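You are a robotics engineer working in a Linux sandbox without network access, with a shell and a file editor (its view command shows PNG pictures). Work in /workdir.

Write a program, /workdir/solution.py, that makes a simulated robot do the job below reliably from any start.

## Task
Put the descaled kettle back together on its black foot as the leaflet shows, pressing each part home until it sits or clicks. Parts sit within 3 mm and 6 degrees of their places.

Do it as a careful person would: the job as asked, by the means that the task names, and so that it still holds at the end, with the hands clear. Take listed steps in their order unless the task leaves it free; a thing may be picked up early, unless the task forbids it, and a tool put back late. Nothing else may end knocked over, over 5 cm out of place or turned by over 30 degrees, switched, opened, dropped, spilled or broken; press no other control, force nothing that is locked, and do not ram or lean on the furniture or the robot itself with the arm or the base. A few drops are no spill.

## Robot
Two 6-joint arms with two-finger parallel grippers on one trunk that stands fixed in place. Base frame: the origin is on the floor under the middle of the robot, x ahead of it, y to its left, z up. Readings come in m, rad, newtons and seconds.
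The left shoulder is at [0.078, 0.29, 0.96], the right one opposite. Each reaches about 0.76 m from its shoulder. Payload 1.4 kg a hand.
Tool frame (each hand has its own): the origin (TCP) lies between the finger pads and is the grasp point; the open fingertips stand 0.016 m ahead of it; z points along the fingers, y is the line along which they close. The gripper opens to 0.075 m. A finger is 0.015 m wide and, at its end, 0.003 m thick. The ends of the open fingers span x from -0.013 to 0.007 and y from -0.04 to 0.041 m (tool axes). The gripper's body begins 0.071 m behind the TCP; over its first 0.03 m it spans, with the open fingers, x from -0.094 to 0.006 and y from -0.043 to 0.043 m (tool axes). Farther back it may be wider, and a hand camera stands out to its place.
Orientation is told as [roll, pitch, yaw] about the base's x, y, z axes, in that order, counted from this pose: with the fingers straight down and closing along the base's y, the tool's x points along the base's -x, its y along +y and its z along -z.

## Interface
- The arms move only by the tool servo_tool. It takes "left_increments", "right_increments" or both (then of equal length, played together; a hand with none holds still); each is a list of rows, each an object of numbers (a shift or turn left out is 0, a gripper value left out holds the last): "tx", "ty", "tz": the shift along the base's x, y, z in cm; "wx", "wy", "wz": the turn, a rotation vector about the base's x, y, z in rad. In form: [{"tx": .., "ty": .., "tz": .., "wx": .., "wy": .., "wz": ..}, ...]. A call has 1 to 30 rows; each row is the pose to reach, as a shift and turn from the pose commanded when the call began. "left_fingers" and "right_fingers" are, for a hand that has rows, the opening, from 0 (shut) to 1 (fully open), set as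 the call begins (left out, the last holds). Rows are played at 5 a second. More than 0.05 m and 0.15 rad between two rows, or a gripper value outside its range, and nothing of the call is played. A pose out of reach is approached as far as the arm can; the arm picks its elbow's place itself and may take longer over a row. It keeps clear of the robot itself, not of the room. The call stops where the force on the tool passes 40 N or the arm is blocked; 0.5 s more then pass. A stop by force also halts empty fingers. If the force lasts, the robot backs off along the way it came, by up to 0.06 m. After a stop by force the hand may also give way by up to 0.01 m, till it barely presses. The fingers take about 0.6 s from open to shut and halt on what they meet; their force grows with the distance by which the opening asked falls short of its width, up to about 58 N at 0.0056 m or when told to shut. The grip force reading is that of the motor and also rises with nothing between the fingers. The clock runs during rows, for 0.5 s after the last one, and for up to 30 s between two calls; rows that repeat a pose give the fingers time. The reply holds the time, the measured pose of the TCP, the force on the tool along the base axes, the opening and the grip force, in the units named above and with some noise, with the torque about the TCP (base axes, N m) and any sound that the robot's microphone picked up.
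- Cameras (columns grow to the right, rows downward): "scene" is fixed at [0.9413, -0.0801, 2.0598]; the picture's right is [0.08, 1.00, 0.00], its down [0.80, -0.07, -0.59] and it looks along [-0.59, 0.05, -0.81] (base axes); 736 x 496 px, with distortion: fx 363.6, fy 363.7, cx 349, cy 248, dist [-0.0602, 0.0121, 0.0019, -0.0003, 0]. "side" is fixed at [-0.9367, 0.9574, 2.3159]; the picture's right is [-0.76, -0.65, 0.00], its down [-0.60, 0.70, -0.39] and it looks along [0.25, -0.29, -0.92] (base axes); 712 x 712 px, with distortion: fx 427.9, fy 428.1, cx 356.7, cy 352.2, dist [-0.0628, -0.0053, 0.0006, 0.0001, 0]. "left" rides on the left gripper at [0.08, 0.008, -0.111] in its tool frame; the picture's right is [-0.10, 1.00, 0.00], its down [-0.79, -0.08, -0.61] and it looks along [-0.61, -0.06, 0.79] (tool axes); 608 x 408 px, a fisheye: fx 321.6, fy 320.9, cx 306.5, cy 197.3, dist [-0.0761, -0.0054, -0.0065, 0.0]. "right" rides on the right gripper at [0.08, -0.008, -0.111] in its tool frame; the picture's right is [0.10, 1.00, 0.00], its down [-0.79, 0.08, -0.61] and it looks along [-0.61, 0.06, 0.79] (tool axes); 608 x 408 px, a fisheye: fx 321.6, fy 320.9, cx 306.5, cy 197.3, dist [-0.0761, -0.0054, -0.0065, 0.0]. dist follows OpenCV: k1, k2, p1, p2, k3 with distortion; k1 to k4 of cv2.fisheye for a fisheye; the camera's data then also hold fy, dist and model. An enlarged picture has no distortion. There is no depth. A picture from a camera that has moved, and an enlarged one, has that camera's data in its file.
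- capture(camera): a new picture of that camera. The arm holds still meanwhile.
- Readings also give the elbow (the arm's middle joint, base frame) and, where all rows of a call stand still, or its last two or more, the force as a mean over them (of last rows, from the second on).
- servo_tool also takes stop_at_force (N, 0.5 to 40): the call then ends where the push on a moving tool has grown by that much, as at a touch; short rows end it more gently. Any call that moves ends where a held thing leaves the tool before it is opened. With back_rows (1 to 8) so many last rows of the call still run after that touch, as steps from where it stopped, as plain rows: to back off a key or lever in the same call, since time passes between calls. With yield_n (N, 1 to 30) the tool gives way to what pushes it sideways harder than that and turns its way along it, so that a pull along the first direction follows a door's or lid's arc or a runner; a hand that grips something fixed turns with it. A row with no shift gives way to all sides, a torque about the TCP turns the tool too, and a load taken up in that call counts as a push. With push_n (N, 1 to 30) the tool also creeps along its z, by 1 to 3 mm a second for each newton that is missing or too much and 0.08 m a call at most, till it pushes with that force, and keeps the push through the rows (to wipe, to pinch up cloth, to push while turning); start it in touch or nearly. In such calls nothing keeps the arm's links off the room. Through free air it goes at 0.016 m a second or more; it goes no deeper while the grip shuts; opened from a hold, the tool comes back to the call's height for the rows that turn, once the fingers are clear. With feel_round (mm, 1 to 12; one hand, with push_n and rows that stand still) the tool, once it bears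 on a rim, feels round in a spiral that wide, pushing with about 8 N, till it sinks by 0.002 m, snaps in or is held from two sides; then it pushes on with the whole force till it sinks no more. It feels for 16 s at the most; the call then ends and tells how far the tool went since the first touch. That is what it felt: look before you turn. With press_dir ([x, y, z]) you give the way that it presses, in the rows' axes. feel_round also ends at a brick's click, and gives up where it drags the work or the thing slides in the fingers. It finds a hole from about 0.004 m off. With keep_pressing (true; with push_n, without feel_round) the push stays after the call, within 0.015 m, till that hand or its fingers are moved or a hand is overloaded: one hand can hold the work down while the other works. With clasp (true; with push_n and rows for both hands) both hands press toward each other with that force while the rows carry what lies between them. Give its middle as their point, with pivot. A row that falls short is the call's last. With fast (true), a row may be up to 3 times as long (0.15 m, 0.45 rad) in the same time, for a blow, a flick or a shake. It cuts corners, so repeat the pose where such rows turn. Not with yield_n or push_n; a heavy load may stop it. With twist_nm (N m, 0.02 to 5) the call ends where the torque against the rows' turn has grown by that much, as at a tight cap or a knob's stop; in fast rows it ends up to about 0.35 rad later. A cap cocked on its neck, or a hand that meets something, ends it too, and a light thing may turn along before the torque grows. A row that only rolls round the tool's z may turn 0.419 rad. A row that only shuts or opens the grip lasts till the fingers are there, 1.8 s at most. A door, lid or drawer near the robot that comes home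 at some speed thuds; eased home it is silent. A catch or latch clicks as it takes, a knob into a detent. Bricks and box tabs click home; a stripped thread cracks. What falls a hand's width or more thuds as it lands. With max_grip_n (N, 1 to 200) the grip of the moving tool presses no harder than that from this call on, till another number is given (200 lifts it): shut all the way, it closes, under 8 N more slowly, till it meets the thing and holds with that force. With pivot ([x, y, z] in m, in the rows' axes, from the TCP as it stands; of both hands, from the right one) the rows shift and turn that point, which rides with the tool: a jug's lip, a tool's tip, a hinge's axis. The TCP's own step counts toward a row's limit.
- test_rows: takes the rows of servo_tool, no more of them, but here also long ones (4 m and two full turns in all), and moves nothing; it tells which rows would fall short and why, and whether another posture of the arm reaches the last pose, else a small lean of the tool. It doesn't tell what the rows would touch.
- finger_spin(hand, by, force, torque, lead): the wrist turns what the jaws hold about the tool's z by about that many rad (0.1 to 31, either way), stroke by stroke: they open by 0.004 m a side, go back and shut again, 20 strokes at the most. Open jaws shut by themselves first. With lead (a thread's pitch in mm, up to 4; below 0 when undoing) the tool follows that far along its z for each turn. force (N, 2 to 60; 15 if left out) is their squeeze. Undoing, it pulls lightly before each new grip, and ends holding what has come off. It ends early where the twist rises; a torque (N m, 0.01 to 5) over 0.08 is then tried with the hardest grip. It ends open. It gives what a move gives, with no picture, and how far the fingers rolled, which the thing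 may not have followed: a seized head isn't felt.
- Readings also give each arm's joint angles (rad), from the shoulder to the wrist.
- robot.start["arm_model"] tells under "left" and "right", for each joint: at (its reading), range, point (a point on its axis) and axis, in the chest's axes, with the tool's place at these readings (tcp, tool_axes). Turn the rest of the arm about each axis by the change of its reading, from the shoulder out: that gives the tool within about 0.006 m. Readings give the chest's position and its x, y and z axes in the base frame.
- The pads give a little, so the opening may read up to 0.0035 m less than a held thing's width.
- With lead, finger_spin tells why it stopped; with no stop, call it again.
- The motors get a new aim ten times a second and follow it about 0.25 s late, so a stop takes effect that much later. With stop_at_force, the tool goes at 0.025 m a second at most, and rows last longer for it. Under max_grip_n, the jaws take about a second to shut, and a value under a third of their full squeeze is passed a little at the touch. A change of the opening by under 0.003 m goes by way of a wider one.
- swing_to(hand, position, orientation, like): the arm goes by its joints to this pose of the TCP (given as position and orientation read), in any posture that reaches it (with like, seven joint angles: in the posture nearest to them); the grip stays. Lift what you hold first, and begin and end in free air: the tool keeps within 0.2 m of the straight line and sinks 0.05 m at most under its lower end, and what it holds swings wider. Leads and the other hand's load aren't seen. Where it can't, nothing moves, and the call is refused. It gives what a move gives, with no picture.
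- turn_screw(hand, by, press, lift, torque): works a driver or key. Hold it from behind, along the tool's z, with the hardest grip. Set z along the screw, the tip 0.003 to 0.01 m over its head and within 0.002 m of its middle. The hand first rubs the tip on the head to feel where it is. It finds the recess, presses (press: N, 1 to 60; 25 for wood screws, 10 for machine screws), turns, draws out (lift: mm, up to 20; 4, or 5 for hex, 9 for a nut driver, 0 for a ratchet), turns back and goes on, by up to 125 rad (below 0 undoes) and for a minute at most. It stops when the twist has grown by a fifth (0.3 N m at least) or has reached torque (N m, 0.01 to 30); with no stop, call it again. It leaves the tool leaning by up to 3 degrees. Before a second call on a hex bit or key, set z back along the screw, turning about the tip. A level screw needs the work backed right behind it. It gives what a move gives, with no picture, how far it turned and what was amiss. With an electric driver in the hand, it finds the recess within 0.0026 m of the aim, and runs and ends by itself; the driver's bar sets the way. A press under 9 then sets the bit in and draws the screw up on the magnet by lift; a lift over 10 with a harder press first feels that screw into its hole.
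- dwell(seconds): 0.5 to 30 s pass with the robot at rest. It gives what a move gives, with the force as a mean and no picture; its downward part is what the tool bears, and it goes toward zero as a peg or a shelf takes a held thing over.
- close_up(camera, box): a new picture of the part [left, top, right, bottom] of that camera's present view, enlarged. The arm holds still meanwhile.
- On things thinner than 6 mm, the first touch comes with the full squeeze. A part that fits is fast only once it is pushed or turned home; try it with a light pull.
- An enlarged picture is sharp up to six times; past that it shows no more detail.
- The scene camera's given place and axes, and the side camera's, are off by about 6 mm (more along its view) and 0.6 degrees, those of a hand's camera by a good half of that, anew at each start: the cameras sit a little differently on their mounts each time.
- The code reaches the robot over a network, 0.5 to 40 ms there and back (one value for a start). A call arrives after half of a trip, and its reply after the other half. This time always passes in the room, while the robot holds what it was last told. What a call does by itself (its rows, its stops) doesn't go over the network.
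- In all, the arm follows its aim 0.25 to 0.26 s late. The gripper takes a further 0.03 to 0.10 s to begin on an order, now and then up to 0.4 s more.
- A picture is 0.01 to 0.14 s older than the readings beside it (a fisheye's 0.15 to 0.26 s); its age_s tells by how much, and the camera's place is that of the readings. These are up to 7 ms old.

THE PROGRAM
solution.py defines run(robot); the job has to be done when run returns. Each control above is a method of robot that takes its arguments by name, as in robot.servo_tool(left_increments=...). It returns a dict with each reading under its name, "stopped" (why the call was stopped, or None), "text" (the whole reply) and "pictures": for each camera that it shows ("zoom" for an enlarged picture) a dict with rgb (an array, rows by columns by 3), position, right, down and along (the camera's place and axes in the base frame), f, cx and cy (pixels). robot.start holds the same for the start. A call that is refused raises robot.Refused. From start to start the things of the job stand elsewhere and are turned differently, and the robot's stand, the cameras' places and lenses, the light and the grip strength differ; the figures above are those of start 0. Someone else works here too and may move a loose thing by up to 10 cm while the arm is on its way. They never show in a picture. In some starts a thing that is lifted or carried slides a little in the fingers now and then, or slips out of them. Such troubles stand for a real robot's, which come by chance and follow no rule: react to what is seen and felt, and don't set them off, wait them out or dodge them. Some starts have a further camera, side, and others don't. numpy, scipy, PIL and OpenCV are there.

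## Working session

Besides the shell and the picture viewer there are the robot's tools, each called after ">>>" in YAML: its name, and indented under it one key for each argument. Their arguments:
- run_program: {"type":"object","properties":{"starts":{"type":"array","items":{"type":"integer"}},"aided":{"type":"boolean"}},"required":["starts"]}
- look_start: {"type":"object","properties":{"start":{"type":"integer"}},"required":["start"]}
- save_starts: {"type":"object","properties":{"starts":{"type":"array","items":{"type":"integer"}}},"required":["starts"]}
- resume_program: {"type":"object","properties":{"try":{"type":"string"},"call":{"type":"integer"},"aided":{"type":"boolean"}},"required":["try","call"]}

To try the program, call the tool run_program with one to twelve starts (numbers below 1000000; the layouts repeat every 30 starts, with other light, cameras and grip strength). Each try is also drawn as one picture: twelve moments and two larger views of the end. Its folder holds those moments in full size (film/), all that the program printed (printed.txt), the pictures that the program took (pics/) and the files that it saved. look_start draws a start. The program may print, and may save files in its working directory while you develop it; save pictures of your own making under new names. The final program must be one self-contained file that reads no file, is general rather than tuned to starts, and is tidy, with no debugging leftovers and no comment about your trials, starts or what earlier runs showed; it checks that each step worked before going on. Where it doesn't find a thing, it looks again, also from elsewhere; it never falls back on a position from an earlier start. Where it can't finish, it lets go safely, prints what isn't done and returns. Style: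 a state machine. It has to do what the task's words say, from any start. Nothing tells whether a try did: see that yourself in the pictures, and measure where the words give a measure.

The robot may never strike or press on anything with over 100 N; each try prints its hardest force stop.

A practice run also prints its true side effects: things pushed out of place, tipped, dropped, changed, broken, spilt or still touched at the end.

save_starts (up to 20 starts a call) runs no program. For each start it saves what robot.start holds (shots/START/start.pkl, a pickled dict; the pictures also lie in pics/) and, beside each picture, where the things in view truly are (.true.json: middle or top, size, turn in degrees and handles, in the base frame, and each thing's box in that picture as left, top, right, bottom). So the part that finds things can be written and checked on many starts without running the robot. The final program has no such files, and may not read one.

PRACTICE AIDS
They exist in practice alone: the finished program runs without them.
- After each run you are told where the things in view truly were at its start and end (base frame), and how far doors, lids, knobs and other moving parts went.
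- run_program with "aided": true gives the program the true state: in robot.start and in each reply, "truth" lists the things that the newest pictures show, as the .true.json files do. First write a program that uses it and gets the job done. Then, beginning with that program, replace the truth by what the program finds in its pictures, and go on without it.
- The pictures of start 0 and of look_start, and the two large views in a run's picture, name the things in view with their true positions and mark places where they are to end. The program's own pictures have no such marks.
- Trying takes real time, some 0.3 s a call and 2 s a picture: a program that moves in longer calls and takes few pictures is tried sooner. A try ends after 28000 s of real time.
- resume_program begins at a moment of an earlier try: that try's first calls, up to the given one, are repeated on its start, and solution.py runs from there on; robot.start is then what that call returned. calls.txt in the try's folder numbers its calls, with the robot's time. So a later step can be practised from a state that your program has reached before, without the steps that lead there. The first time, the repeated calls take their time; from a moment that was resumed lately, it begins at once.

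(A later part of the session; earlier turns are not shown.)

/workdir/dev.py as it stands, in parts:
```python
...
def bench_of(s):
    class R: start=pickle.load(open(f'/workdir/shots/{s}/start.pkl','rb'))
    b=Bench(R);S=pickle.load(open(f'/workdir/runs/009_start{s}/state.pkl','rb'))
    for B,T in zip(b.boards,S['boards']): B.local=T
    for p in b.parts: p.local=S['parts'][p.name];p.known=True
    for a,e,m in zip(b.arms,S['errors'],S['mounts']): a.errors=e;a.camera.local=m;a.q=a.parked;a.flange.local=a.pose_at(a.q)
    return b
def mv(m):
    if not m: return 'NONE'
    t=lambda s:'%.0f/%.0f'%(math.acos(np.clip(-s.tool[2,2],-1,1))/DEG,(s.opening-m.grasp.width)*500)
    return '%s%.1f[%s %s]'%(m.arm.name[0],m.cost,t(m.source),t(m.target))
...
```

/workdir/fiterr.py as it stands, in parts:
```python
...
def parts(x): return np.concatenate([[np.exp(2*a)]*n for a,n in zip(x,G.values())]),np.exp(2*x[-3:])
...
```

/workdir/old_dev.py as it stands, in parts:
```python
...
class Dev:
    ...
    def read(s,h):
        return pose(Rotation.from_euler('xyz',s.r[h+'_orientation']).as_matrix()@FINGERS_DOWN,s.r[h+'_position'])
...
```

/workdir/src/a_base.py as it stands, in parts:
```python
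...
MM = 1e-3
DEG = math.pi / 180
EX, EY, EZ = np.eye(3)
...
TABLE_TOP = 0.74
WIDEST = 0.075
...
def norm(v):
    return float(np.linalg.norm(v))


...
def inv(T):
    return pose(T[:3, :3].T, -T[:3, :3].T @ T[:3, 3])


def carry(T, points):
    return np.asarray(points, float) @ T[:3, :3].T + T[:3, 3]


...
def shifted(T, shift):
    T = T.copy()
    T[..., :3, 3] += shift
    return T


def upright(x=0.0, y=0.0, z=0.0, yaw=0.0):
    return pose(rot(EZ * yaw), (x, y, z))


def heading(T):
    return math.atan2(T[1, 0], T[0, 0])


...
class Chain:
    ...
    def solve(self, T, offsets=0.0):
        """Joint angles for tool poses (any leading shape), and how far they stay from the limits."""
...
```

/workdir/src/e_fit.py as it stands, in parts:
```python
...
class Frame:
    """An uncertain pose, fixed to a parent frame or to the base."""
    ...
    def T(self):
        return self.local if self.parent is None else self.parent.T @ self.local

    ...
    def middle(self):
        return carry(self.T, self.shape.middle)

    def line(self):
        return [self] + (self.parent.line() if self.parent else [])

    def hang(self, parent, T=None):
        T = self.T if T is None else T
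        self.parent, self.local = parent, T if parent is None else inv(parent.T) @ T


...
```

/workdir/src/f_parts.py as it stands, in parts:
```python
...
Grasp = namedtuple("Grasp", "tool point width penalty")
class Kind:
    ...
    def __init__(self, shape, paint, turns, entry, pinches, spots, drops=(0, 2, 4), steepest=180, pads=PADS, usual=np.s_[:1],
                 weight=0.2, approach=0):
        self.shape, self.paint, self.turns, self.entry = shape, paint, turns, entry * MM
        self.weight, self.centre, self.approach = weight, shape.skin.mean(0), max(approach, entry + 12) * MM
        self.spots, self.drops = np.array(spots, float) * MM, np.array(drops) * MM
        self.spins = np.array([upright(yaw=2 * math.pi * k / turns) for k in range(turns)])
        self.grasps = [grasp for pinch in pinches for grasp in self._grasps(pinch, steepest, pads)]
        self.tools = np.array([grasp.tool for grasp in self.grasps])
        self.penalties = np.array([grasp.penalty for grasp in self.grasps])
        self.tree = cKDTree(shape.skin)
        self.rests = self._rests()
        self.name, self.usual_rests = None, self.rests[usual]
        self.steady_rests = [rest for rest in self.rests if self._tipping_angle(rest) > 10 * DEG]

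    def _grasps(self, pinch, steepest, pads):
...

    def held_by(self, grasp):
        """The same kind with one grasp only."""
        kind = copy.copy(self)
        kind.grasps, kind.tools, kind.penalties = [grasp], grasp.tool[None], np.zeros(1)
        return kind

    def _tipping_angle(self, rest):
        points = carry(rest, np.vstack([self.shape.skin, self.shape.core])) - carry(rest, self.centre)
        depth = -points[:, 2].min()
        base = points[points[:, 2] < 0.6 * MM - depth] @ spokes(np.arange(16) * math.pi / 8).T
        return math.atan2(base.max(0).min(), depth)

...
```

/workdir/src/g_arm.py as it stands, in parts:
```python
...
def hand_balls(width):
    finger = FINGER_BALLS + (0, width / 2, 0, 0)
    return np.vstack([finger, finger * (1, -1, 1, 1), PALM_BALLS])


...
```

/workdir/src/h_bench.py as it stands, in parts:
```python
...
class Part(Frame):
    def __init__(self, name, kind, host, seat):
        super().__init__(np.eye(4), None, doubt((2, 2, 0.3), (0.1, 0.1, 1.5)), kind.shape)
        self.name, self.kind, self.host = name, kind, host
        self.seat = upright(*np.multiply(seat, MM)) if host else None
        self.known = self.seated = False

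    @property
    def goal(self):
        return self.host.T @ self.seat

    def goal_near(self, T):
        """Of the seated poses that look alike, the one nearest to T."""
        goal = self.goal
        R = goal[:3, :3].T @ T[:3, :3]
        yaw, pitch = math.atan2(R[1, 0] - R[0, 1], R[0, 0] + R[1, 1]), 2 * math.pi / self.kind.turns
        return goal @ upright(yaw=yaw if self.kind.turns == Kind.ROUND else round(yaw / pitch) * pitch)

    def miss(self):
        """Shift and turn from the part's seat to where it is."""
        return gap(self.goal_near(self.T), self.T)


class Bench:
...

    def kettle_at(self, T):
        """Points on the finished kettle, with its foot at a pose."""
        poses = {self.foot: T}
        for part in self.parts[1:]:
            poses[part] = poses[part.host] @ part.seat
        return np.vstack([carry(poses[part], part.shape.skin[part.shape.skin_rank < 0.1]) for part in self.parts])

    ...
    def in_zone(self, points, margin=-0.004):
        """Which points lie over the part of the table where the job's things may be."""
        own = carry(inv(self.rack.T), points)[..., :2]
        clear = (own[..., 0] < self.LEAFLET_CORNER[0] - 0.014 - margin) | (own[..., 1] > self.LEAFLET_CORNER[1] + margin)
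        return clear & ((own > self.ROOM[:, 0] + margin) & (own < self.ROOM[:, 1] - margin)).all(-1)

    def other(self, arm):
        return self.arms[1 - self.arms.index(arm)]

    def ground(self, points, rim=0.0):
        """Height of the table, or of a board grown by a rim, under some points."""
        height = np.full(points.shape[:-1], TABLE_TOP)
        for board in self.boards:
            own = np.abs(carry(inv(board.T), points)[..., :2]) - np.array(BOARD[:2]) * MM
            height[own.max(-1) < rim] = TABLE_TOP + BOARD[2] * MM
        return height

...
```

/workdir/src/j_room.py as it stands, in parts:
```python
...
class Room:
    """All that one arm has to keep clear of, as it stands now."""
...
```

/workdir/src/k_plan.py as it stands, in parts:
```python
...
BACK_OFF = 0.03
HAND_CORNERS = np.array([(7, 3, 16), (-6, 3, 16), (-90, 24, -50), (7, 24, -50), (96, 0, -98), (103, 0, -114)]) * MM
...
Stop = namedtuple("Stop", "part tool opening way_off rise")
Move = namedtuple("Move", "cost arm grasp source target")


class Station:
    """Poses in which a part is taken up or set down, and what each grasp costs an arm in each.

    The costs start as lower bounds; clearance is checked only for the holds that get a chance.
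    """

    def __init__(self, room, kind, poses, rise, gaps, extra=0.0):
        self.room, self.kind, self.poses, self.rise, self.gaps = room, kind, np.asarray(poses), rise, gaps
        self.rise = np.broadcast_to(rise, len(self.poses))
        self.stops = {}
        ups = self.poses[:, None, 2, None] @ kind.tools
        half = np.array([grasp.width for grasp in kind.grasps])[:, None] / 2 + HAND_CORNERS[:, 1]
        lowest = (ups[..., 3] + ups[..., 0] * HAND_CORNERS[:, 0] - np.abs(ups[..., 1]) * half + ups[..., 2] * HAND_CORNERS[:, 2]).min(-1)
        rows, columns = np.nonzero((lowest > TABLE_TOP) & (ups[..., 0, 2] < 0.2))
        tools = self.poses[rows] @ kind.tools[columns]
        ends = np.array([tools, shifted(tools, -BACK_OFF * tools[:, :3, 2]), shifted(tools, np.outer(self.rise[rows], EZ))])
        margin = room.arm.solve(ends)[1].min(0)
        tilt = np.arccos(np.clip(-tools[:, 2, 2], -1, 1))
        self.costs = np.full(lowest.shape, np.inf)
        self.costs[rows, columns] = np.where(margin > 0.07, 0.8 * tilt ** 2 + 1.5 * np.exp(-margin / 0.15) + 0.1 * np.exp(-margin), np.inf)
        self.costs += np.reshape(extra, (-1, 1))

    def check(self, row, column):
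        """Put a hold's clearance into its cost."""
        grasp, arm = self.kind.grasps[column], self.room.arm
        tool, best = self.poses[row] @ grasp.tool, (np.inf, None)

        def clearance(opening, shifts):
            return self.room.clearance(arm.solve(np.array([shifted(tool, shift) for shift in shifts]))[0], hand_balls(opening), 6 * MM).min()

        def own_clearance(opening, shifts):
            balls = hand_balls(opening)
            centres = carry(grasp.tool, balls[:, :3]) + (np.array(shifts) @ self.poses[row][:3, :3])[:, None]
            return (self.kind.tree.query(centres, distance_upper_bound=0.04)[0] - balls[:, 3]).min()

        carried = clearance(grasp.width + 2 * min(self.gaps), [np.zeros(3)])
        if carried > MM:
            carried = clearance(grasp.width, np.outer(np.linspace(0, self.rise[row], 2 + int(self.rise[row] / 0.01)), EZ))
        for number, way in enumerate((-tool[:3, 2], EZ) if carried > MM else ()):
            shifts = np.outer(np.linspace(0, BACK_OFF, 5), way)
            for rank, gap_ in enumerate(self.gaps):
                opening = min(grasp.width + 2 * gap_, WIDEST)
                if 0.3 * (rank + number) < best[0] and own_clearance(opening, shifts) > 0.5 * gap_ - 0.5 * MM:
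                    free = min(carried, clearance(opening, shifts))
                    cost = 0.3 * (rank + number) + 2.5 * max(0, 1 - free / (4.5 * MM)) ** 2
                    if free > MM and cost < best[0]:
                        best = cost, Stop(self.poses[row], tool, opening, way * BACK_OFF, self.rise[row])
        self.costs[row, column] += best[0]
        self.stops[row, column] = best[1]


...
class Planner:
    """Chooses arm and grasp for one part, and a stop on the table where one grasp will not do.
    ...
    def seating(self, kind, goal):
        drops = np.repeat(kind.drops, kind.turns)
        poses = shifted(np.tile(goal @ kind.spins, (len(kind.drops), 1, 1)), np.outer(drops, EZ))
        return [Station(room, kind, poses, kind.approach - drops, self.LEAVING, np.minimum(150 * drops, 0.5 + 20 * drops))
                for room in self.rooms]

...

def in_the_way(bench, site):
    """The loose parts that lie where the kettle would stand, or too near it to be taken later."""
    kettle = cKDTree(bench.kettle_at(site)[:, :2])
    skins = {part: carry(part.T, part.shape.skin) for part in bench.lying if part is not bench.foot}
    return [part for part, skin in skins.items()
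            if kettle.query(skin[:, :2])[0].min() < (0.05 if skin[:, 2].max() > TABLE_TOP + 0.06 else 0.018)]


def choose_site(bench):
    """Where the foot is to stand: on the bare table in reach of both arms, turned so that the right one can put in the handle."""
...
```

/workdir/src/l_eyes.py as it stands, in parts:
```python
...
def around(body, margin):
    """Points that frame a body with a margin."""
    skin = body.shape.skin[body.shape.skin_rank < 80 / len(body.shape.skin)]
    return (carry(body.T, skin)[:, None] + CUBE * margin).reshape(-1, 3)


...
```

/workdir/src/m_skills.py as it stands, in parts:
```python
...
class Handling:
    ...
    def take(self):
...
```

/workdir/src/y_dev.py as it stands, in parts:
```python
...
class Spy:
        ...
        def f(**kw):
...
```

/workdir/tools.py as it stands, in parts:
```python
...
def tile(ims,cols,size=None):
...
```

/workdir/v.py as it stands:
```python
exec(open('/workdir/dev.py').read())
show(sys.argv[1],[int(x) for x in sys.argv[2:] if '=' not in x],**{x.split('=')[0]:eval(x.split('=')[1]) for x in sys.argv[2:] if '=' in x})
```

View /tmp/a.png

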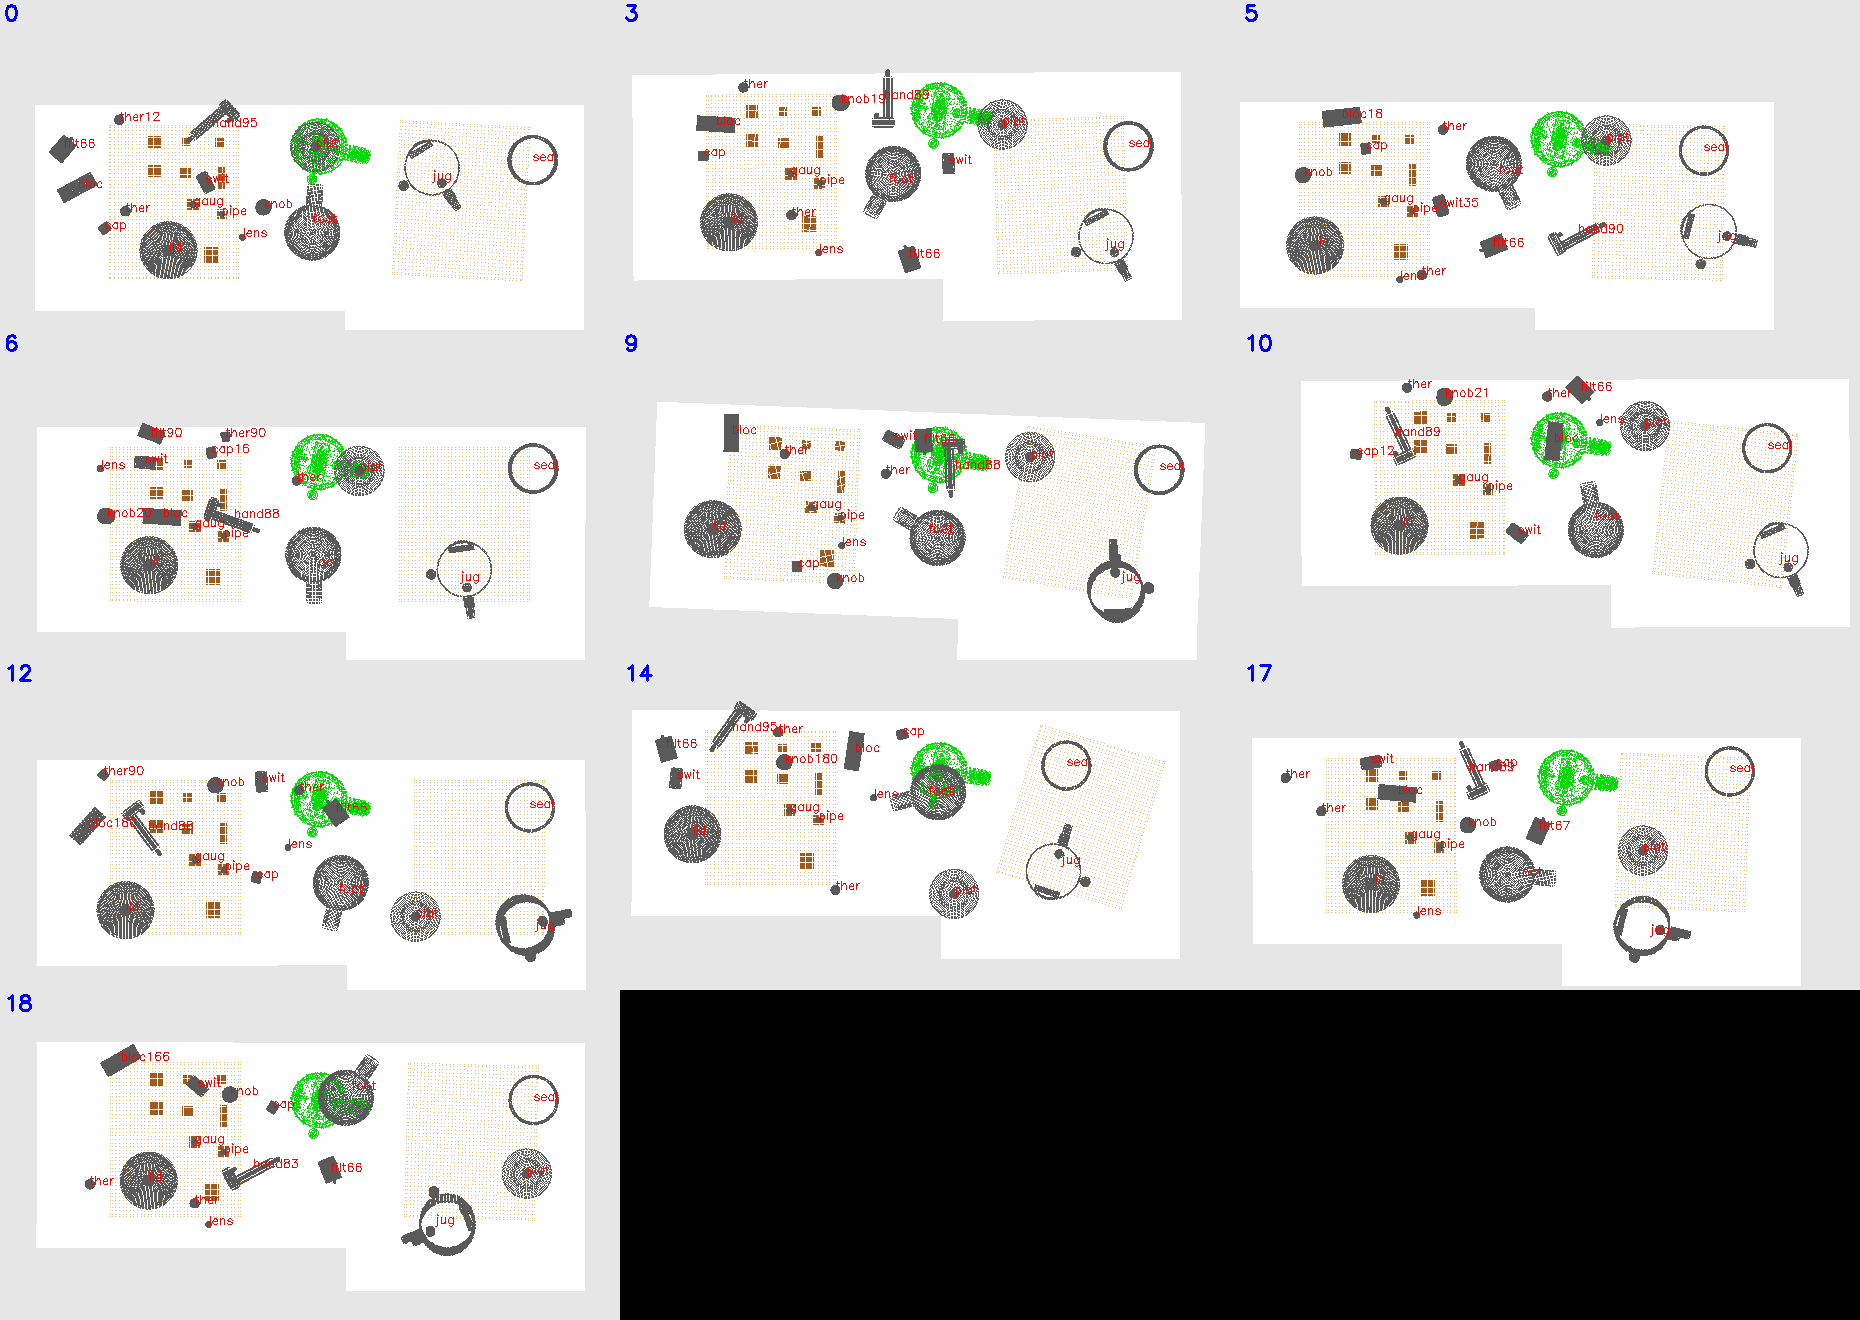

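```bash
cd /workdir && cat > /tmp/q.py <<'E'
exec(open('/workdir/dev.py').read())
name=sys.argv[1]
b=bench_of(0);P={p.kind.name:p for p in b.parts};p=P[name];k=p.kind
for B in b.boards: B.local=shifted(B.local,(.25,0,0))
rest=sorted(k.rests,key=lambda r:-r[2,:3]@p.T[2,:3])[0]
T0=upright(0,0,TABLE_TOP)@rest
ups=(T0@k.tools)[:,2];half=np.array([g.width for g in k.grasps])[:,None]/2+HAND_CORNERS[:,1]
low=(ups[:,3:4]+ups[:,0:1]*HAND_CORNERS[:,0]-np.abs(ups[:,1:2])*half+ups[:,2:3]*HAND_CORNERS[:,2]).min(-1)
src=np.where(low>TABLE_TOP+1.5*MM,.8*np.arccos(np.clip(-ups[:,2],-1,1))**2+k.penalties,np.inf)
arm=b.arms[1];sh=arm.chain.points[0]
yaws=range(-180,180,15);print(name,'  ',' '.join('%4d'%y for y in yaws))
for r in (.36,.40,.44,.48,.52,.56,.60):
    o=[]
    for y in yaws:
        az=35*DEG;site=upright(sh[0]+r*math.cos(az),sh[1]+r*math.sin(az),TABLE_TOP,az+y*DEG)
        for q in b.parts: q.known=False
        for q in b.parts[:b.parts.index(p)]: q.hang(q.host,q.goal if q.host else site);q.known=True
        pl=Planner(b,p);st=pl.seating(k,p.goal)[1]
        while 1:
            t=st.costs+src;i=np.unravel_index(t.argmin(),t.shape)
            if t[i]>6: o.append('   .');break
            if i in st.stops: o.append('%4.1f'%t[i]);break
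            st.check(*i)
    print('r=%.2f   '%r,' '.join(o),flush=True)
E
(python3 /tmp/q.py handle > /tmp/p1.txt 2>&1 &  python3 /tmp/q.py filter > /tmp/p2.txt 2>&1; wait); cat /tmp/p1.txt /tmp/p2.txt
```

```text
handle    -180 -165 -150 -135 -120 -105  -90  -75  -60  -45  -30  -15    0   15   30   45   60   75   90  105  120  135  150  165
r=0.36     1.8  2.0  2.6  3.4    .    .    .    .    .    .    .    .  2.5  1.9  1.9  3.0    .    .    .    .    .    .  2.0  1.8
r=0.40     1.8  2.1  3.0    .    .    .    .    .    .    .    .    .    .  2.0  1.9  2.7    .    .    .    .    .  4.6  2.2  1.8
r=0.44     1.9  2.4    .    .    .    .    .    .    .    .    .    .    .    .  2.0  4.0  3.9  3.9  4.1  4.5  4.4  4.2  2.4  1.8
r=0.48     1.9  2.9    .    .    .    .    .    .    .    .    .    .    .    .  2.1  4.0  3.9  3.9  4.0  4.2  4.1  4.0  2.6  1.8
r=0.52     2.0    .    .    .    .    .    .    .    .    .    .    .    .    .    .  4.0  3.9  3.9  3.9  4.0  4.0  3.9  2.8  1.8
r=0.56     2.3    .    .    .    .    .    .    .    .    .    .    .    .    .    .  4.0  3.9  3.9  3.9  4.0  3.9  3.9  4.0  1.9
r=0.60       .    .    .    .    .    .    .    .    .    .    .    .    .    .    .    .  3.9  3.9  3.9  3.9  3.9  3.9  4.0  1.9
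filter    -180 -165 -150 -135 -120 -105  -90  -75  -60  -45  -30  -15    0   15   30   45   60   75   90  105  120  135  150  165
r=0.36       .    .    .    .    .    .  2.5  2.1  1.9  1.8  1.8  1.8  1.8  1.8  1.8  1.8  1.8  2.0  2.4  3.6    .    .    .    .
r=0.40       .    .    .    .    .    .  3.0  2.1  1.9  1.8  1.8  1.8  1.8  1.8  1.8  1.8  1.8  2.0  2.6    .    .    .    .    .
r=0.44       .    .    .    .    .    .    .  2.3  1.9  1.8  1.8  1.8  1.8  1.8  1.8  1.8  1.8  2.1    .    .    .    .    .    .
r=0.48       .    .    .    .    .    .    .  3.0  1.9  1.8  1.8  1.8  1.8  1.8  1.8  1.8  1.9  2.4    .    .    .    .    .    .
r=0.52       .    .    .    .    .    .    .    .  2.1  1.9  1.8  1.8  1.8  1.8  1.8  1.9  2.1    .    .    .    .    .    .    .
r=0.56       .    .    .    .    .    .    .    .  2.7  2.0  1.9  1.9  1.8  1.9  1.9  2.0  2.4    .    .    .    .    .    .    .
r=0.60       .    .    .    .    .    .    .    .  3.9  2.3  2.0  2.0  2.0  2.0  2.0  2.3  3.3    .    .    .    .    .    .    .
```

```bash
cd /workdir && python3 - <<'E'
import re
s=open('src/k_plan.py').read()
a=s.index('class Station:');b=s.index('def in_the_way')
new='''class Station:
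    """A pose in which a part is taken up or set down, and what each grasp costs each arm there.

    The pose comes in variants that serve alike. The costs start as lower bounds; clearance is
    checked only for the holds that get a chance.
    """

    def __init__(self, rooms, kind, poses, rise, gaps, extra=0.0):
        self.rooms, self.kind, self.poses, self.gaps = rooms, kind, poses, gaps
        self.rise, self.stops = np.broadcast_to(rise, len(poses)), {}
        ups = np.tensordot(poses[:, 2], kind.tools, (1, 1))[..., None]
        half = kind.widths[:, None] / 2 + HAND_CORNERS[:, 1]
        heights = ups[:, :, 3] + ups[:, :, 0] * HAND_CORNERS[:, 0] - np.abs(ups[:, :, 1]) * half + ups[:, :, 2] * HAND_CORNERS[:, 2]
        self.free = heights.min(-1).astype(np.float32) - rooms[0].bench.ground(carry(poses[0], kind.centre), -0.02)
        rows, columns = np.nonzero((self.free > 0.7 * MM) & (ups[:, :, 2, 0] < 0.2))
        tools = poses[rows] @ kind.tools[columns]
        ends = np.array([tools, shifted(tools, -BACK_OFF * tools[:, :3, 2]), shifted(tools, np.outer(self.rise[rows], EZ))])
        common = 0.8 * np.arccos(np.clip(-tools[:, 2, 2], -1, 1)) ** 2 + tightness(self.free[rows, columns])
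        self.costs = np.full((len(rooms), *self.free.shape), np.inf, np.float32)
        for costs, room in zip(self.costs, rooms):
            margin = room.arm.solve(ends)[1].min(0).clip(0)
            costs[rows, columns] = np.where(margin > 0.07, common + 1.5 * np.exp(-margin / 0.15) + 0.1 * np.exp(-margin), np.inf)
        self.costs += np.reshape(extra, (-1, 1))

    def least(self):
        """The cost of each arm's each grasp, in one row."""
        return self.costs.min(1).ravel()

    def hold(self, choice):
        """Arm, variant and grasp for a place in that row."""
        side, column = divmod(choice, len(self.kind.grasps))
        return side, int(self.costs[side, :, column].argmin()), column

    def check(self, hold):
        """Put a hold's clearance into its cost."""
        side, row, column = hold
        room, grasp, T = self.rooms[side], self.kind.grasps[column], self.poses[row]
        tool, best = T @ grasp.tool, (np.inf, None)

        def clearance(opening, shifts):
            return room.clearance(room.arm.solve(np.array([shifted(tool, shift) for shift in shifts]))[0], hand_balls(opening), 6 * MM).min()

        def own_clearance(opening, shifts):
            balls = hand_balls(opening)
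            centres = carry(grasp.tool, balls[:, :3]) + (np.array(shifts) @ T[:3, :3])[:, None]
            return (self.kind.tree.query(centres, distance_upper_bound=0.04)[0] - balls[:, 3]).min()

        carried = clearance(grasp.width + 2 * min(self.gaps), [np.zeros(3)])
        if carried > MM:
            carried = clearance(grasp.width, np.outer(np.linspace(0, self.rise[row], 2 + int(self.rise[row] / 0.01)), EZ))
        for number, way in enumerate((-tool[:3, 2], EZ) if carried > MM else ()):
            shifts = np.outer(np.linspace(0, BACK_OFF, 5), way)
            for rank, gap_ in enumerate(self.gaps):
                opening = min(grasp.width + 2 * gap_, WIDEST)
                if 0.3 * (rank + number) + tightness(carried) < best[0] and own_clearance(opening, shifts) > 0.5 * gap_ - 0.5 * MM:
                    free = min(carried, clearance(opening, shifts))
                    cost = 0.3 * (rank + number) + tightness(free)
                    if free > MM and cost < best[0]:
                        best = cost, Stop(T, tool, opening, way * BACK_OFF, self.rise[row])
        self.costs[hold] += max(best[0] - tightness(self.free[row, column]), 0)
        self.stops[hold] = best[1]


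def best_move(source, target, limit=9.0):
    """The cheapest arm and grasp that serve at two stations, if one is below a limit."""
    kind = source.kind
    while True:
        totals = source.least() + target.least() + np.tile(kind.penalties, 2)
        choice = int(totals.argmin())
        if totals[choice] >= limit:
            return None
        holds = [(station, station.hold(choice)) for station in (source, target)]
        unchecked = [(station, hold) for station, hold in holds if hold not in station.stops]
        if not unchecked:
            side, _, column = source.hold(choice)
            return Move(totals[choice], source.rooms[side].arm, kind.grasps[column], *[station.stops[hold] for station, hold in holds])
        Station.check(*unchecked[-1])


class Planner:
    """Chooses the moves that bring one part to its place, by way of the table where one grasp will not do.

    The kettle is reckoned with as it will stand when the part is due. For a part that is in a hand
    already, the first move keeps to that hand and its hold.
    """

    TAKING = np.array([7, 4.5, 2.8]) * MM
    LEAVING = np.array([4, 2.2]) * MM
    STOP_COST, EASY, HOPELESS = 1.5, 4.5, 30.0

    def __init__(self, bench, part, keep_off=()):
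        self.bench, self.part, self.keep_off = bench, part, keep_off
        holder, finals = bench.holder(part), bench.finals(bench.site)
        self.kind = part.kind.with_holds(part.spurned, holder and Grasp(inv(part.local), inv(part.local)[:3, 3], holder.width + MM, 3.0))
        others = [body for body in bench.lying if part not in body.line()]
        coming = [Frame(finals[body], shape=body.shape) for body in bench.parts[:bench.parts.index(part)] if not body.seated]
        self.now, self.then = ([Room(bench, arm, bodies, [bench.other(arm).parked]) for arm in bench.arms] for bodies in (others, others + coming))
        self.source, self.seat = self.taking(self.now), self.seating(finals[part])
        if holder:
            hold = bench.arms.index(holder), 0, len(self.kind.grasps) - 1
            self.source.costs[:] = np.inf
            self.source.costs[hold], self.source.stops[hold] = -3.0, None

    def taking(self, rooms):
        skin = carry(self.part.T, self.kind.shape.skin)
        things = rooms[0].coarse.data
        beside = things[cKDTree(skin[:, :2]).query(things[:, :2], distance_upper_bound=0.008)[0] < 1, 2]
        rise = np.clip(beside.max(initial=0) + 0.014 - skin[:, 2].min(), 0.022, 0.05)
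        return Station(rooms, self.kind, self.part.T @ self.kind.spins, rise, self.TAKING)

    def seating(self, goal):
        kind = self.kind
        drops = np.repeat(kind.drops, kind.turns)
        poses = shifted(np.tile(goal @ kind.spins, (len(kind.drops), 1, 1)), np.outer(drops, EZ))
        return Station(self.then, kind, poses, kind.approach - drops, self.LEAVING, np.minimum(150 * drops, 0.5 + 20 * drops))

    def table_stops(self):
        """Stations on level places with room about them, and what it costs to stop at each."""
        bench, kind = self.bench, self.kind
        things = cKDTree(np.vstack([self.now[0].coarse.data, bench.kettle_at(bench.site), *self.keep_off])[:, :2])

        def space(points, margin):
            level = bench.in_zone(points, margin + 0.02) & (bench.ground(points, margin) == bench.ground(points, -margin))
            return things.query(points[:, :2])[0] * level

        spots = np.array(list(itertools.product(np.arange(0.25, 0.6, 0.015), np.arange(-0.54, 0.5, 0.015), [0.0])))
        spots[:, 2] = bench.ground(spots)
        reach = np.max([np.linalg.norm((spots - arm.chain.points[0])[:, :2], axis=1) for arm in bench.arms], axis=0)
        spaces = space(spots, kind.girth + 6 * MM) - kind.girth
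        worth = np.where(spaces > 0.012, 3 - 2 * np.exp(-spaces / 0.04) - 0.5 * (reach > 0.56) - np.abs(spots[:, 0] - 0.43), 0)
        outline, stops = kind.shape.skin[kind.shape.skin_rank < 300 / len(kind.shape.skin)], []
        for _ in range(12):
            if worth.any():
                spot = spots[worth.argmax()]
                worth[np.linalg.norm(spots - spot, axis=1) < 0.085] = 0
                for rest, shakiness in kind.steady_rests:
                    for yaw in np.arange(0, 360 / (kind.turns if abs(rest[2, 2]) > 0.99 else 1), 20) * DEG:
                        T = upright(*spot, yaw) @ rest
                        room = space(carry(T, outline), 5 * MM).min()
                        if room > 0.012:
                            stops.append((Station(self.then, kind, T @ kind.spins, 0.022, self.TAKING),
                                          self.STOP_COST + shakiness + 2 * math.exp(-room / 0.012)))
        return stops

    def direct(self, source):
        move = best_move(source, self.seat)
        return Plan(move.cost if move else self.HOPELESS, move, True)

    def by_way_of_table(self, source, limit, dead_end=np.inf):
        """The cheapest chain of moves with at least one stop; a chain that ends on the table costs a dead end more."""
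        stations, extras = zip((self.seat, 0.0), *self.table_stops())
        costs, penalties = np.array([station.least() for station in stations]), np.tile(self.kind.penalties, 2).astype(np.float32)
        best, extras = Plan(limit, None, False), np.float32(extras)
        for round_ in range(120):
            onward, successors = np.r_[0, extras[1:] + dead_end].astype(np.float32), {}
            for _ in range(3):
                totals = costs + ((costs + onward[:, None]).min(0) + penalties)
                better = np.flatnonzero(totals.min(1) + extras < onward - 1e-3)
                choices = totals[better].argmin(1)
                successors.update(zip(better, (costs[:, choices] + onward[:, None]).argmin(0)))
                onward[better] = totals[better, choices] + extras[better]
            totals = (costs + (source.least() + penalties)).min(1) + np.r_[np.inf, onward[1:]]
            chain = [totals.argmin()]
            if totals.min() > best.cost - 0.2 - 0.03 * round_:
                break
            while chain[-1] in successors:
                chain.append(successors[chain[-1]])
            moves = [best_move(*leg) for leg in itertools.pairwise([source] + [stations[i] for i in chain])]
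            costs[chain] = [stations[i].least() for i in chain]
            if all(moves):
                cost = sum(move.cost for move in moves) + extras[chain].sum() + (dead_end if chain[-1] else 0)
                best = min(best, Plan(cost, moves[0], False), key=lambda plan: plan.cost)
        return best

    def to_seat(self):
        plan = self.direct(self.source)
        detour = plan.cost > self.EASY and self.by_way_of_table(self.source, plan.cost - 0.5)
        return detour if detour and detour.move else plan

    def aside(self, limit=HOPELESS):
        return self.by_way_of_table(self.source, limit, dead_end=10)

    def early(self):
        """A move to make now, if the kettle would leave the part hard to take."""
        source = self.taking(self.then)
        later = self.direct(source).cost
        if later > self.EASY:
            later = self.by_way_of_table(source, later).cost
        return self.by_way_of_table(self.source, later - 1) if later > self.EASY else Plan(later, None, False)


'''
s=s[:a]+'''def tightness(free):
    """What it costs to have only so much room."""
    return 2.5 * np.maximum(0, 1 - free / (4.5 * MM)) ** 2


'''+new+s[b:]
s=s.replace('''Move = namedtuple("Move", "cost arm grasp source target")
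''','''Move = namedtuple("Move", "cost arm grasp source target")
# What all moves of a part cost, the first of them, and whether that ends at the part's place.
Plan = namedtuple("Plan", "cost move final")
''')
open('src/k_plan.py','w').write(s)

s=open('src/f_parts.py').read()
a=s.index('    def held_by');b=s.index('    def _tipping_angle')
s=s[:a]+'''    def _take_grasps(self, grasps):
        self.grasps = grasps
        self.tools, _, self.widths, self.penalties = map(np.array, zip(*grasps))

    def with_holds(self, spurned, present):
        """The same kind, wary of grasps like some that have failed, and with the present one if there is any."""
        kind = copy.copy(self)
        kind._take_grasps(self.grasps + [present] * bool(present))
        for tool in spurned:
            unlike = np.linalg.norm((self.tools - tool) * (1, 1, 1, 150), axis=(1, 2))
            kind.penalties[:len(unlike)] += np.exp(-unlike ** 2)
        return kind

'''+s[b:]
s=s.replace('''        self.grasps = [grasp for pinch in pinches for grasp in self._grasps(pinch, steepest, pads)]
        self.tools = np.array([grasp.tool for grasp in self.grasps])
        self.penalties = np.array([grasp.penalty for grasp in self.grasps])
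''','''        self._take_grasps([grasp for pinch in pinches for grasp in self._grasps(pinch, steepest, pads)])
''')
s=s.replace('''        self.steady_rests = [rest for rest in self.rests if self._tipping_angle(rest) > 10 * DEG]
''','''        angles = [self._tipping_angle(rest) / DEG for rest in self.rests]
        self.steady_rests = [(rest, (12 / angle) ** 2) for rest, angle in zip(self.rests, angles) if angle > 10]
''')
s=s.replace('''        self.tree = cKDTree(shape.skin)
''','''        self.tree, self.girth = cKDTree(shape.skin), np.median(np.ptp(shape.skin, axis=0)) / 2
''')
open('src/f_parts.py','w').write(s)

s=open('src/h_bench.py').read()
a=s.index('    def kettle_at');b=s.index('    @property\n    def fixtures')
s=s[:a]+'''    def finals(self, site):
        """Each part's pose in the finished kettle, with the foot at a site unless it stands in place already."""
        poses = {}
        for part in self.parts:
            poses[part] = part.T if part.seated else poses[part.host] @ part.seat if part.host else site
        return poses

    def kettle_at(self, site):
        """Points on the finished kettle."""
        return np.vstack([carry(T, part.shape.skin[part.shape.skin_rank < 0.1]) for part, T in self.finals(site).items()])

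'''+s[b:]
s=s.replace('''        self.known = self.seated = False
''','''        self.known = self.seated = False
        self.spurned = []
''')
open('src/h_bench.py','w').write(s)
E
cat > src/n_job.py <<'E'


# --------------------------------------------------------------------- job

def next_move(bench, due):
    """The part to move next for the sake of the one that is due, and its plan."""
    held = next((arm.held for arm in bench.arms if arm.held), None)
    if held:
        planner = Planner(bench, held)
        plan = held is due and planner.to_seat()
        return held, plan if plan and plan.move else planner.aside()
    if due is bench.foot:
        for room, method in ((0.018, Planner.aside), (0.13, Planner.early)):
            for part in in_the_way(bench, bench.site, room):
                plan = method(Planner(bench, part))
                if plan.move:
                    return part, plan
    plan = Planner(bench, due).to_seat()
    if plan.move:
        return due, plan
    skin = carry(due.T, due.shape.skin)
    apart = {part: part.kind.tree.query(carry(inv(part.T), skin[::5]))[0].min() - part.middle[2] + TABLE_TOP
             for part in bench.lying if not part.seated and part is not due}
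    for part in sorted(apart, key=apart.get):
        clearing = apart[part] < 0.03 and Planner(bench, part, [around(due, 0.07)]).aside()
        if clearing and clearing.move:
            return part, clearing
    return due, plan
E
python3 - <<'E'
s=open('/workdir/src/k_plan.py').read()
s=s.replace('def in_the_way(bench, site):','def in_the_way(bench, site, room=0.018):').replace('< (0.05 if skin[:, 2].max() > TABLE_TOP + 0.06 else 0.018)]','< room + 0.032 * (skin[:, 2].max() > TABLE_TOP + 0.06)]').replace('"""The loose parts that lie where the kettle would stand, or too near it to be taken later."""','"""The loose parts that would leave less than some room about the kettle; tall ones need more."""')
open('/workdir/src/k_plan.py','w').write(s)
E
cat > /tmp/p.py <<'E'
exec(open('/workdir/dev.py').read())
for s in map(int,sys.argv[1:]):
    t=time.time();b=bench_of(s);b.site=choose_site(b);o=['%d site %s %.0f'%(s,b.site[:2,3],heading(b.site)/DEG)]
    for due in b.parts:
        for k in range(8):
            t0=time.time();p,(c,m,f)=next_move(b,due)
            if not m: o.append('%s NONE at %s up %s %.0fs'%(due.name,due.T[:3,3],due.T[2,:3],time.time()-t0));break
            if not f or m.cost>3.3: o.append('%s%s %s'%(p.kind.name,'' if f else '>%s/%.0f(%.1f %.0fs)'%(m.target.part[:2,3],math.acos(np.clip(m.target.part[2,2],-1,1))/DEG,c,time.time()-t0),mv(m)))
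            p.local=m.target.tool@inv(inv(p.T)@m.source.tool)
            if f: break
        due.hang(due.host,due.goal if due.host else b.site);due.seated=True
    print('; '.join(o),'%.0fs'%(time.time()-t),flush=True)
E
(python3 /tmp/p.py 0 3 5 6 9 > /tmp/p1.txt 2>&1 &  python3 /tmp/p.py 10 12 14 17 18 > /tmp/p2.txt 2>&1; wait); cat /tmp/p1.txt /tmp/p2.txt
```

```text
0 site [ 0.41 -0.01] 78; plate>[0.6  0.35]/0(2.9 0s) l0.6[27/7 27/7]; filter>[ 0.4  -0.56]/67(3.8 2s) r0.3[11/7 12/7] 11s
3 site [ 0.33 -0.01] 80; plate>[0.45 0.2 ]/0(1.9 0s) l0.2[0/7 0/7]; handle>[0.32 0.25]/88(12.8 13s) l1.1[2/7 2/7]; filter>[ 0.43 -0.09]/67(4.8 2s) r1.1[31/7 32/7]; handle>[0.57 0.34]/180(9.2 2s) l2.2[29/7 63/7]; handle>[0.3 0.4]/75(4.6 2s) l2.0[70/7 35/7]; switch l4.1[45/7 45/2] 34s
5 site [ 0.39 -0.01] 78; plate>[0.51 0.17]/0(2.3 0s) l0.3[10/7 10/7]; limescale filter NONE at [ 0.6  -0.13  0.74] up [-0.92 -0.04  0.4 ] 2s; handle>[0.49 0.27]/88(8.0 3s) l2.1[35/7 37/7]; handle l4.2[18/7 70/4] 20s
6 site [ 0.38 -0.01] 79; thermostat>[ 0.4  -0.13]/0(2.8 3s) r0.2[0/7 0/7]; plate>[0.42 0.23]/0(2.0 0s) l0.2[0/7 0/7]; thermostat>[ 0.4  -0.13]/73(5.7 5s) r1.5[11/7 7/7]; switch>[ 0.4  -0.13]/0(4.0 4s) r0.7[27/7 27/7]; limescale filter NONE at [ 0.33 -0.34  0.75] up [-0.69  0.72  0.  ] 2s 26s
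9 site [ 0.36 -0.01] 79; filter>[ 0.37 -0.56]/67(3.7 1s) r0.2[4/7 3/7]; handle>[0.44 0.24]/88(11.6 3s) l0.6[2/7 2/7]; handle>[0.37 0.31]/88(5.5 3s) l0.5[2/7 2/7]; handle r3.5[53/7 35/4] 18s
10 site [ 0.33 -0.01] 80; block>[ 0.43 -0.09]/0(4.2 1s) r1.3[0/7 0/7]; filter>[ 0.24 -0.49]/67(4.0 22s) r0.3[11/7 12/7]; lens>[0.37 0.29]/0(4.0 19s) l0.2[6/7 0/7]; handle>[0.43 0.14]/88(15.1 5s) r2.0[19/7 18/7]; handle>[0.55 0.23]/180(11.5 3s) l3.8[12/7 80/7]; handle>[0.29 0.44]/75(5.2 2s) l2.1[63/7 42/7]; switch>[ 0.48 -0.07]/0(4.0 2s) r0.8[19/7 20/7] 82s
12 site [ 0.39 -0.01] 78; thermostat>[ 0.37 -0.54]/0(2.8 2s) r0.2[1/7 0/7]; filter>[ 0.43 -0.09]/67(4.4 2s) r0.5[21/7 22/7]; block>[0.52 0.02]/180(22.6 1s) r6.2[20/7 20/7]; block>[0.39 0.3 ]/180(14.6 1s) l3.6[10/7 10/7]; block>[0.38 0.31]/90(9.3 1s) l3.7[35/7 55/7]; thermostat>[ 0.36 -0.49]/73(5.4 4s) r1.2[4/7 17/7] 22s
14 site [ 0.33 -0.01] 80; filter>[ 0.28 -0.16]/67(3.9 2s) r0.3[4/7 3/7]; handle>[0.52 0.14]/180(10.0 5s) r2.6[16/7 70/7]; handle>[ 0.49 -0.13]/75(4.9 2s) r2.0[70/7 35/7]; knob>[ 0.28 -0.16]/180(11.4 1s) r0.7[0/7 0/7]; knob>[0.28 0.2 ]/90(9.2 1s) r5.3[35/7 55/7] 23s
17 site [0.35 0.  ] 82; filter>[ 0.41 -0.08]/67(4.2 10s) r0.5[22/7 22/7]; handle>[ 0.46 -0.16]/88(14.2 6s) r1.4[11/7 12/7]; handle>[0.55 0.13]/180(10.1 4s) r2.5[22/7 70/7]; handle>[ 0.53 -0.04]/75(5.1 2s) r2.3[70/7 35/7] 38s
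18 site [ 0.33 -0.01] 80; filter>[ 0.35 -0.55]/67(4.5 10s) r0.6[24/7 23/7]; handle>[0.44 0.28]/180(9.4 13s) l1.8[52/7 45/7]; block>[0.28 0.2 ]/90(13.4 2s) r5.5[27/3 63/7]; block l5.0[35/7 55/4]; jug>[0.32 0.35]/0(2.7 1s) l0.8[23/7 27/7]; handle>[0.34 0.4 ]/75(5.0 2s) l2.4[70/7 35/7] 39s
```

```bash
cd /workdir && cat > /tmp/q.py <<'E'
exec(open('/workdir/dev.py').read())
name=sys.argv[1];side=int(sys.argv[2])
b=bench_of(0);P={p.kind.name:p for p in b.parts};p=P[name];k=p.kind
b.boards[0].local=shifted(b.boards[0].local,(.1,-.02,0))
rest=sorted(k.rests,key=lambda r:-r[2,:3]@p.T[2,:3])[0]
def setup(site):
    b.site=site
    for q in b.parts: q.known=False
    for q in b.parts[:b.parts.index(p)]: q.hang(q.host,q.goal if q.host else site);q.known=q.seated=True
    return Planner(b,p)
pl=setup(upright(1.5,0,TABLE_TOP));sg=1-2*side
S=[Station(pl.then,pl.kind,(upright(x,y,b.ground(np.array([x,y,0.])),a*DEG)@rest)[None],.022,pl.TAKING) for x,y in (((.42,.3),) if side==0 else ((.42,-.1),)) for a in range(0,360,15)]
yaws=range(20,200,10);print(name,side,' ',' '.join('%4d'%y for y in yaws))
for x,y in ((.33,-.01),(.37,-.01),(.41,-.01),(.45,-.01),(.49,-.01),(.37,.04),(.41,.04),(.37,-.06),(.41,-.06)):
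    o=[];seen=[]
    for a in yaws:
        st=setup(upright(x,y,TABLE_TOP,a*DEG)).seat;best=None
        for s in S: best=best_move(s,st,best.cost if best else 9) or best
        o.append('%4.1f'%best.cost if best else '   .')
        if best and (x,y)==(.41,-.01) and a%20==0: print('   ',a,mv(best),best.grasp.point/MM,carry(inv(best.grasp.tool),best.grasp.point)/MM,'cam z %.1f %.1f'%(best.source.tool[2,0],best.target.tool[2,0]))
    print('%.2f %5.2f'%(x,y),' '.join(o),flush=True)
E
(python3 /tmp/q.py handle 0 > /tmp/p1.txt 2>&1 &  python3 /tmp/q.py handle 1 > /tmp/p2.txt 2>&1; wait); cat /tmp/p1.txt /tmp/p2.txt;(python3 /tmp/q.py filter 0 > /tmp/p1.txt 2>&1 &  python3 /tmp/q.py filter 1 > /tmp/p2.txt 2>&1; wait); cat /tmp/p1.txt /tmp/p2.txt
```

```text
handle 0     20   30   40   50   60   70   80   90  100  110  120  130  140  150  160  170  180  190
0.33 -0.01  4.0  4.0  4.2  4.4  4.6    .    .    .    .    .    .    .    .    .    .    .    .    .
0.37 -0.01  4.0  4.0  4.0  4.2  4.3  4.3  4.3    .    .    .    .    .    .    .    .    .    .    .
    20 l4.0[18/7 70/4] [ 0.  0. 35.] [-3.5  0.  12. ] cam z 0.3 -0.9
    40 l4.0[18/7 70/4] [ 0.  0. 35.] [-3.5  0.  12. ] cam z 0.3 -0.9
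    60 l4.1[18/7 70/4] [ 0.  0. 35.] [-3.5  0.  12. ] cam z 0.3 -0.9
    80 l4.1[18/7 70/4] [ 0.  0. 35.] [-3.5  0.  12. ] cam z 0.3 -0.9
    100 l4.0[18/7 70/4] [ 0.  0. 35.] [-3.5  0.  12. ] cam z 0.3 -0.9
    120 l3.1[53/7 35/4] [ 0.  0. 35.] [ 2.5  0.  12. ] cam z -0.8 0.6
    140 l3.1[53/7 35/4] [ 0.  0. 35.] [ 2.5  0.  12. ] cam z -0.8 0.6
0.41 -0.01  4.0  4.0  4.0  4.1  4.1  4.1  4.1  4.1  4.0  3.4  3.1  3.0  3.1  3.5    .    .    .    .
0.45 -0.01  4.0  3.9  4.0  4.0  4.0  4.1  4.0  4.0  4.0  2.9  2.0  2.0  2.2  3.6    .    .    .    .
0.49 -0.01  4.0  3.9  4.0  4.0  4.0  4.0  4.0  4.0  4.0  4.1  2.2  2.0  2.2  3.8    .    .    .    .
0.37  0.04  4.0  4.0  4.1  4.2  4.5  4.7  4.8    .    .    .    .    .    .    .    .    .    .    .
0.41  0.04  4.0  4.0  4.0  4.1  4.2  4.3  4.3  4.3  4.1  3.8  3.1  3.0  3.0  2.3  3.5    .    .    .
0.37 -0.06  4.0  4.0  4.0  4.1  4.1  4.1  4.1    .    .    .    .    .    .    .    .    .    .    .
0.41 -0.06  3.9  4.0  4.0  4.0  4.1  4.0  4.0  4.0  4.1  3.2  3.0  3.1  3.4    .    .    .    .    .
handle 1     20   30   40   50   60   70   80   90  100  110  120  130  140  150  160  170  180  190
0.33 -0.01  4.4  4.4  4.5  4.8  2.7    .    .    .    .    .    .    .    .    .    .    .    .  4.3
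0.37 -0.01  4.3  4.4  4.4  4.5  2.5  2.1  3.2    .    .    .    .    .    .    .    .  4.5  4.3  4.1
    20 l4.3[18/7 70/4] [ 0.  0. 35.] [-3.5  0.  12. ] cam z 0.3 -0.9
    40 l4.4[18/7 70/4] [ 0.  0. 35.] [-3.5  0.  12. ] cam z 0.3 -0.9
    60 l4.5[18/7 70/4] [ 0.  0. 35.] [-3.5  0.  12. ] cam z 0.3 -0.9
    80 r2.7[43/7 45/4] [ 0.  0. 35.] [ 0.  0. 11.] cam z -0.7 0.7
    100 r4.0[18/7 70/4] [ 0.  0. 35.] [-3.5  0.  12. ] cam z 0.3 -0.9
    140 l4.2[43/7 45/4] [ 0.  0. 35.] [ 0.  0. 11.] cam z -0.7 0.7
    160 r4.3[18/7 70/4] [ 0.  0. 35.] [-3.5  0.  12. ] cam z 0.3 -0.9
    180 r4.1[18/7 70/4] [ 0.  0. 35.] [-3.5  0.  12. ] cam z 0.3 -0.9
0.41 -0.01  4.3  4.3  4.4  4.4  4.5  2.1  2.7  4.0  4.0  3.4    .    .  4.2  4.4  4.3  4.2  4.1  2.6
0.45 -0.01  4.3  4.3  4.3  4.4  4.4  2.4  4.1  4.0  4.0  2.9  2.1  2.0  2.2  4.2  4.1  4.1  4.0  2.3
0.49 -0.01  4.3  4.3  4.3  4.3  4.4  2.6  4.0  4.0  3.9  4.0  2.2  2.0  2.2  4.1  4.0  4.0  4.0  2.2
0.37  0.04  4.4  4.4  4.4  4.6  4.9  5.1  3.1    .    .    .    .    .    .    .    .  4.2  4.1  4.0
0.41  0.04  4.4  4.3  4.4  4.4  4.6  4.7  2.5  4.0  4.0  3.8    .    .  4.1  2.3  4.2  4.1  4.0  4.0
0.37 -0.06  4.3  4.4  4.4  2.2  2.0  2.1  3.4    .    .    .    .    .    .    .    .    .  4.4  2.1
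0.41 -0.06  4.3  4.3  4.4  2.6  2.1  2.3  4.1  4.0  4.0  3.2    .    .  4.8  4.9  4.6  4.3  4.1  2.0
filter 0     20   30   40   50   60   70   80   90  100  110  120  130  140  150  160  170  180  190
0.33 -0.01  2.1  2.6    .    .    .    .    .    .    .    .    .    .    .    .    .    .    .    .
0.37 -0.01  2.0  2.5    .    .    .    .    .    .    .    .    .    .    .    .    .    .    .    .
    20 l2.0[32/7 35/4] [ 0.  0. 45.] [-1.  0.  7.] cam z 0.5 -0.6
0.41 -0.01  2.0  2.6    .    .    .    .    .    .    .    .    .    .    .    .    .    .    .    .
0.45 -0.01  2.0  2.6    .    .    .    .    .    .    .    .    .    .    .    .    .    .    .    .
0.49 -0.01  2.2  2.8    .    .    .    .    .    .    .    .    .    .    .    .    .    .    .    .
0.37  0.04  1.9  2.1  2.7    .    .    .    .    .    .    .    .    .    .    .    .    .    .    .
0.41  0.04  1.9  2.1  2.7    .    .    .    .    .    .    .    .    .    .    .    .    .    .    .
0.37 -0.06  2.4    .    .    .    .    .    .    .    .    .    .    .    .    .    .    .    .    .
0.41 -0.06  2.3    .    .    .    .    .    .    .    .    .    .    .    .    .    .    .    .    .
filter 1     20   30   40   50   60   70   80   90  100  110  120  130  140  150  160  170  180  190
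0.33 -0.01  1.9  1.9  1.9  1.9  1.9  1.9  1.9  1.9  1.9  1.9  2.0  2.4  3.1    .    .    .    .    .
0.37 -0.01  1.9  1.9  1.9  1.9  1.9  1.9  1.9  1.9  1.9  2.0  2.2  3.0    .    .    .    .    .    .
    20 r1.9[32/7 35/4] [ 0.  0. 45.] [-1.  0.  7.] cam z 0.5 -0.6
    40 r1.9[32/7 35/4] [ 0.  0. 45.] [-1.  0.  7.] cam z 0.5 -0.6
    60 r1.9[32/7 35/4] [ 0.  0. 45.] [-1.  0.  7.] cam z 0.5 -0.6
    80 r1.9[32/7 35/4] [ 0.  0. 45.] [-1.  0.  7.] cam z 0.5 -0.6
    100 r1.9[32/7 35/4] [ 0.  0. 45.] [-1.  0.  7.] cam z 0.5 -0.6
    120 r2.7[32/7 35/4] [ 0.  0. 45.] [-1.  0.  7.] cam z 0.5 -0.6
0.41 -0.01  1.9  1.9  1.9  1.9  1.9  1.9  1.9  1.9  1.9  2.1  2.7    .    .    .    .    .    .    .
0.45 -0.01  1.9  1.9  1.9  1.9  1.9  1.9  1.9  1.9  2.0  2.4    .    .    .    .    .    .    .    .
0.49 -0.01  1.9  1.9  1.9  1.9  1.9  1.9  2.0  2.1  2.3    .    .    .    .    .    .    .    .    .
0.37  0.04  1.9  1.9  1.9  1.9  1.9  1.9  1.9  1.9  1.9  2.0  2.2  3.7    .    .    .    .    .    .
0.41  0.04  1.9  1.9  1.9  1.9  1.9  1.9  1.9  1.9  1.9  2.1  2.8    .    .    .    .    .    .    .
0.37 -0.06  1.9  1.9  1.9  1.9  1.9  1.9  1.9  1.9  1.9  2.0  2.3  3.0    .    .    .    .    .    .
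0.41 -0.06  1.9  1.9  1.9  1.9  1.9  1.9  1.9  1.9  2.0  2.2  2.8    .    .    .    .    .    .    .
```

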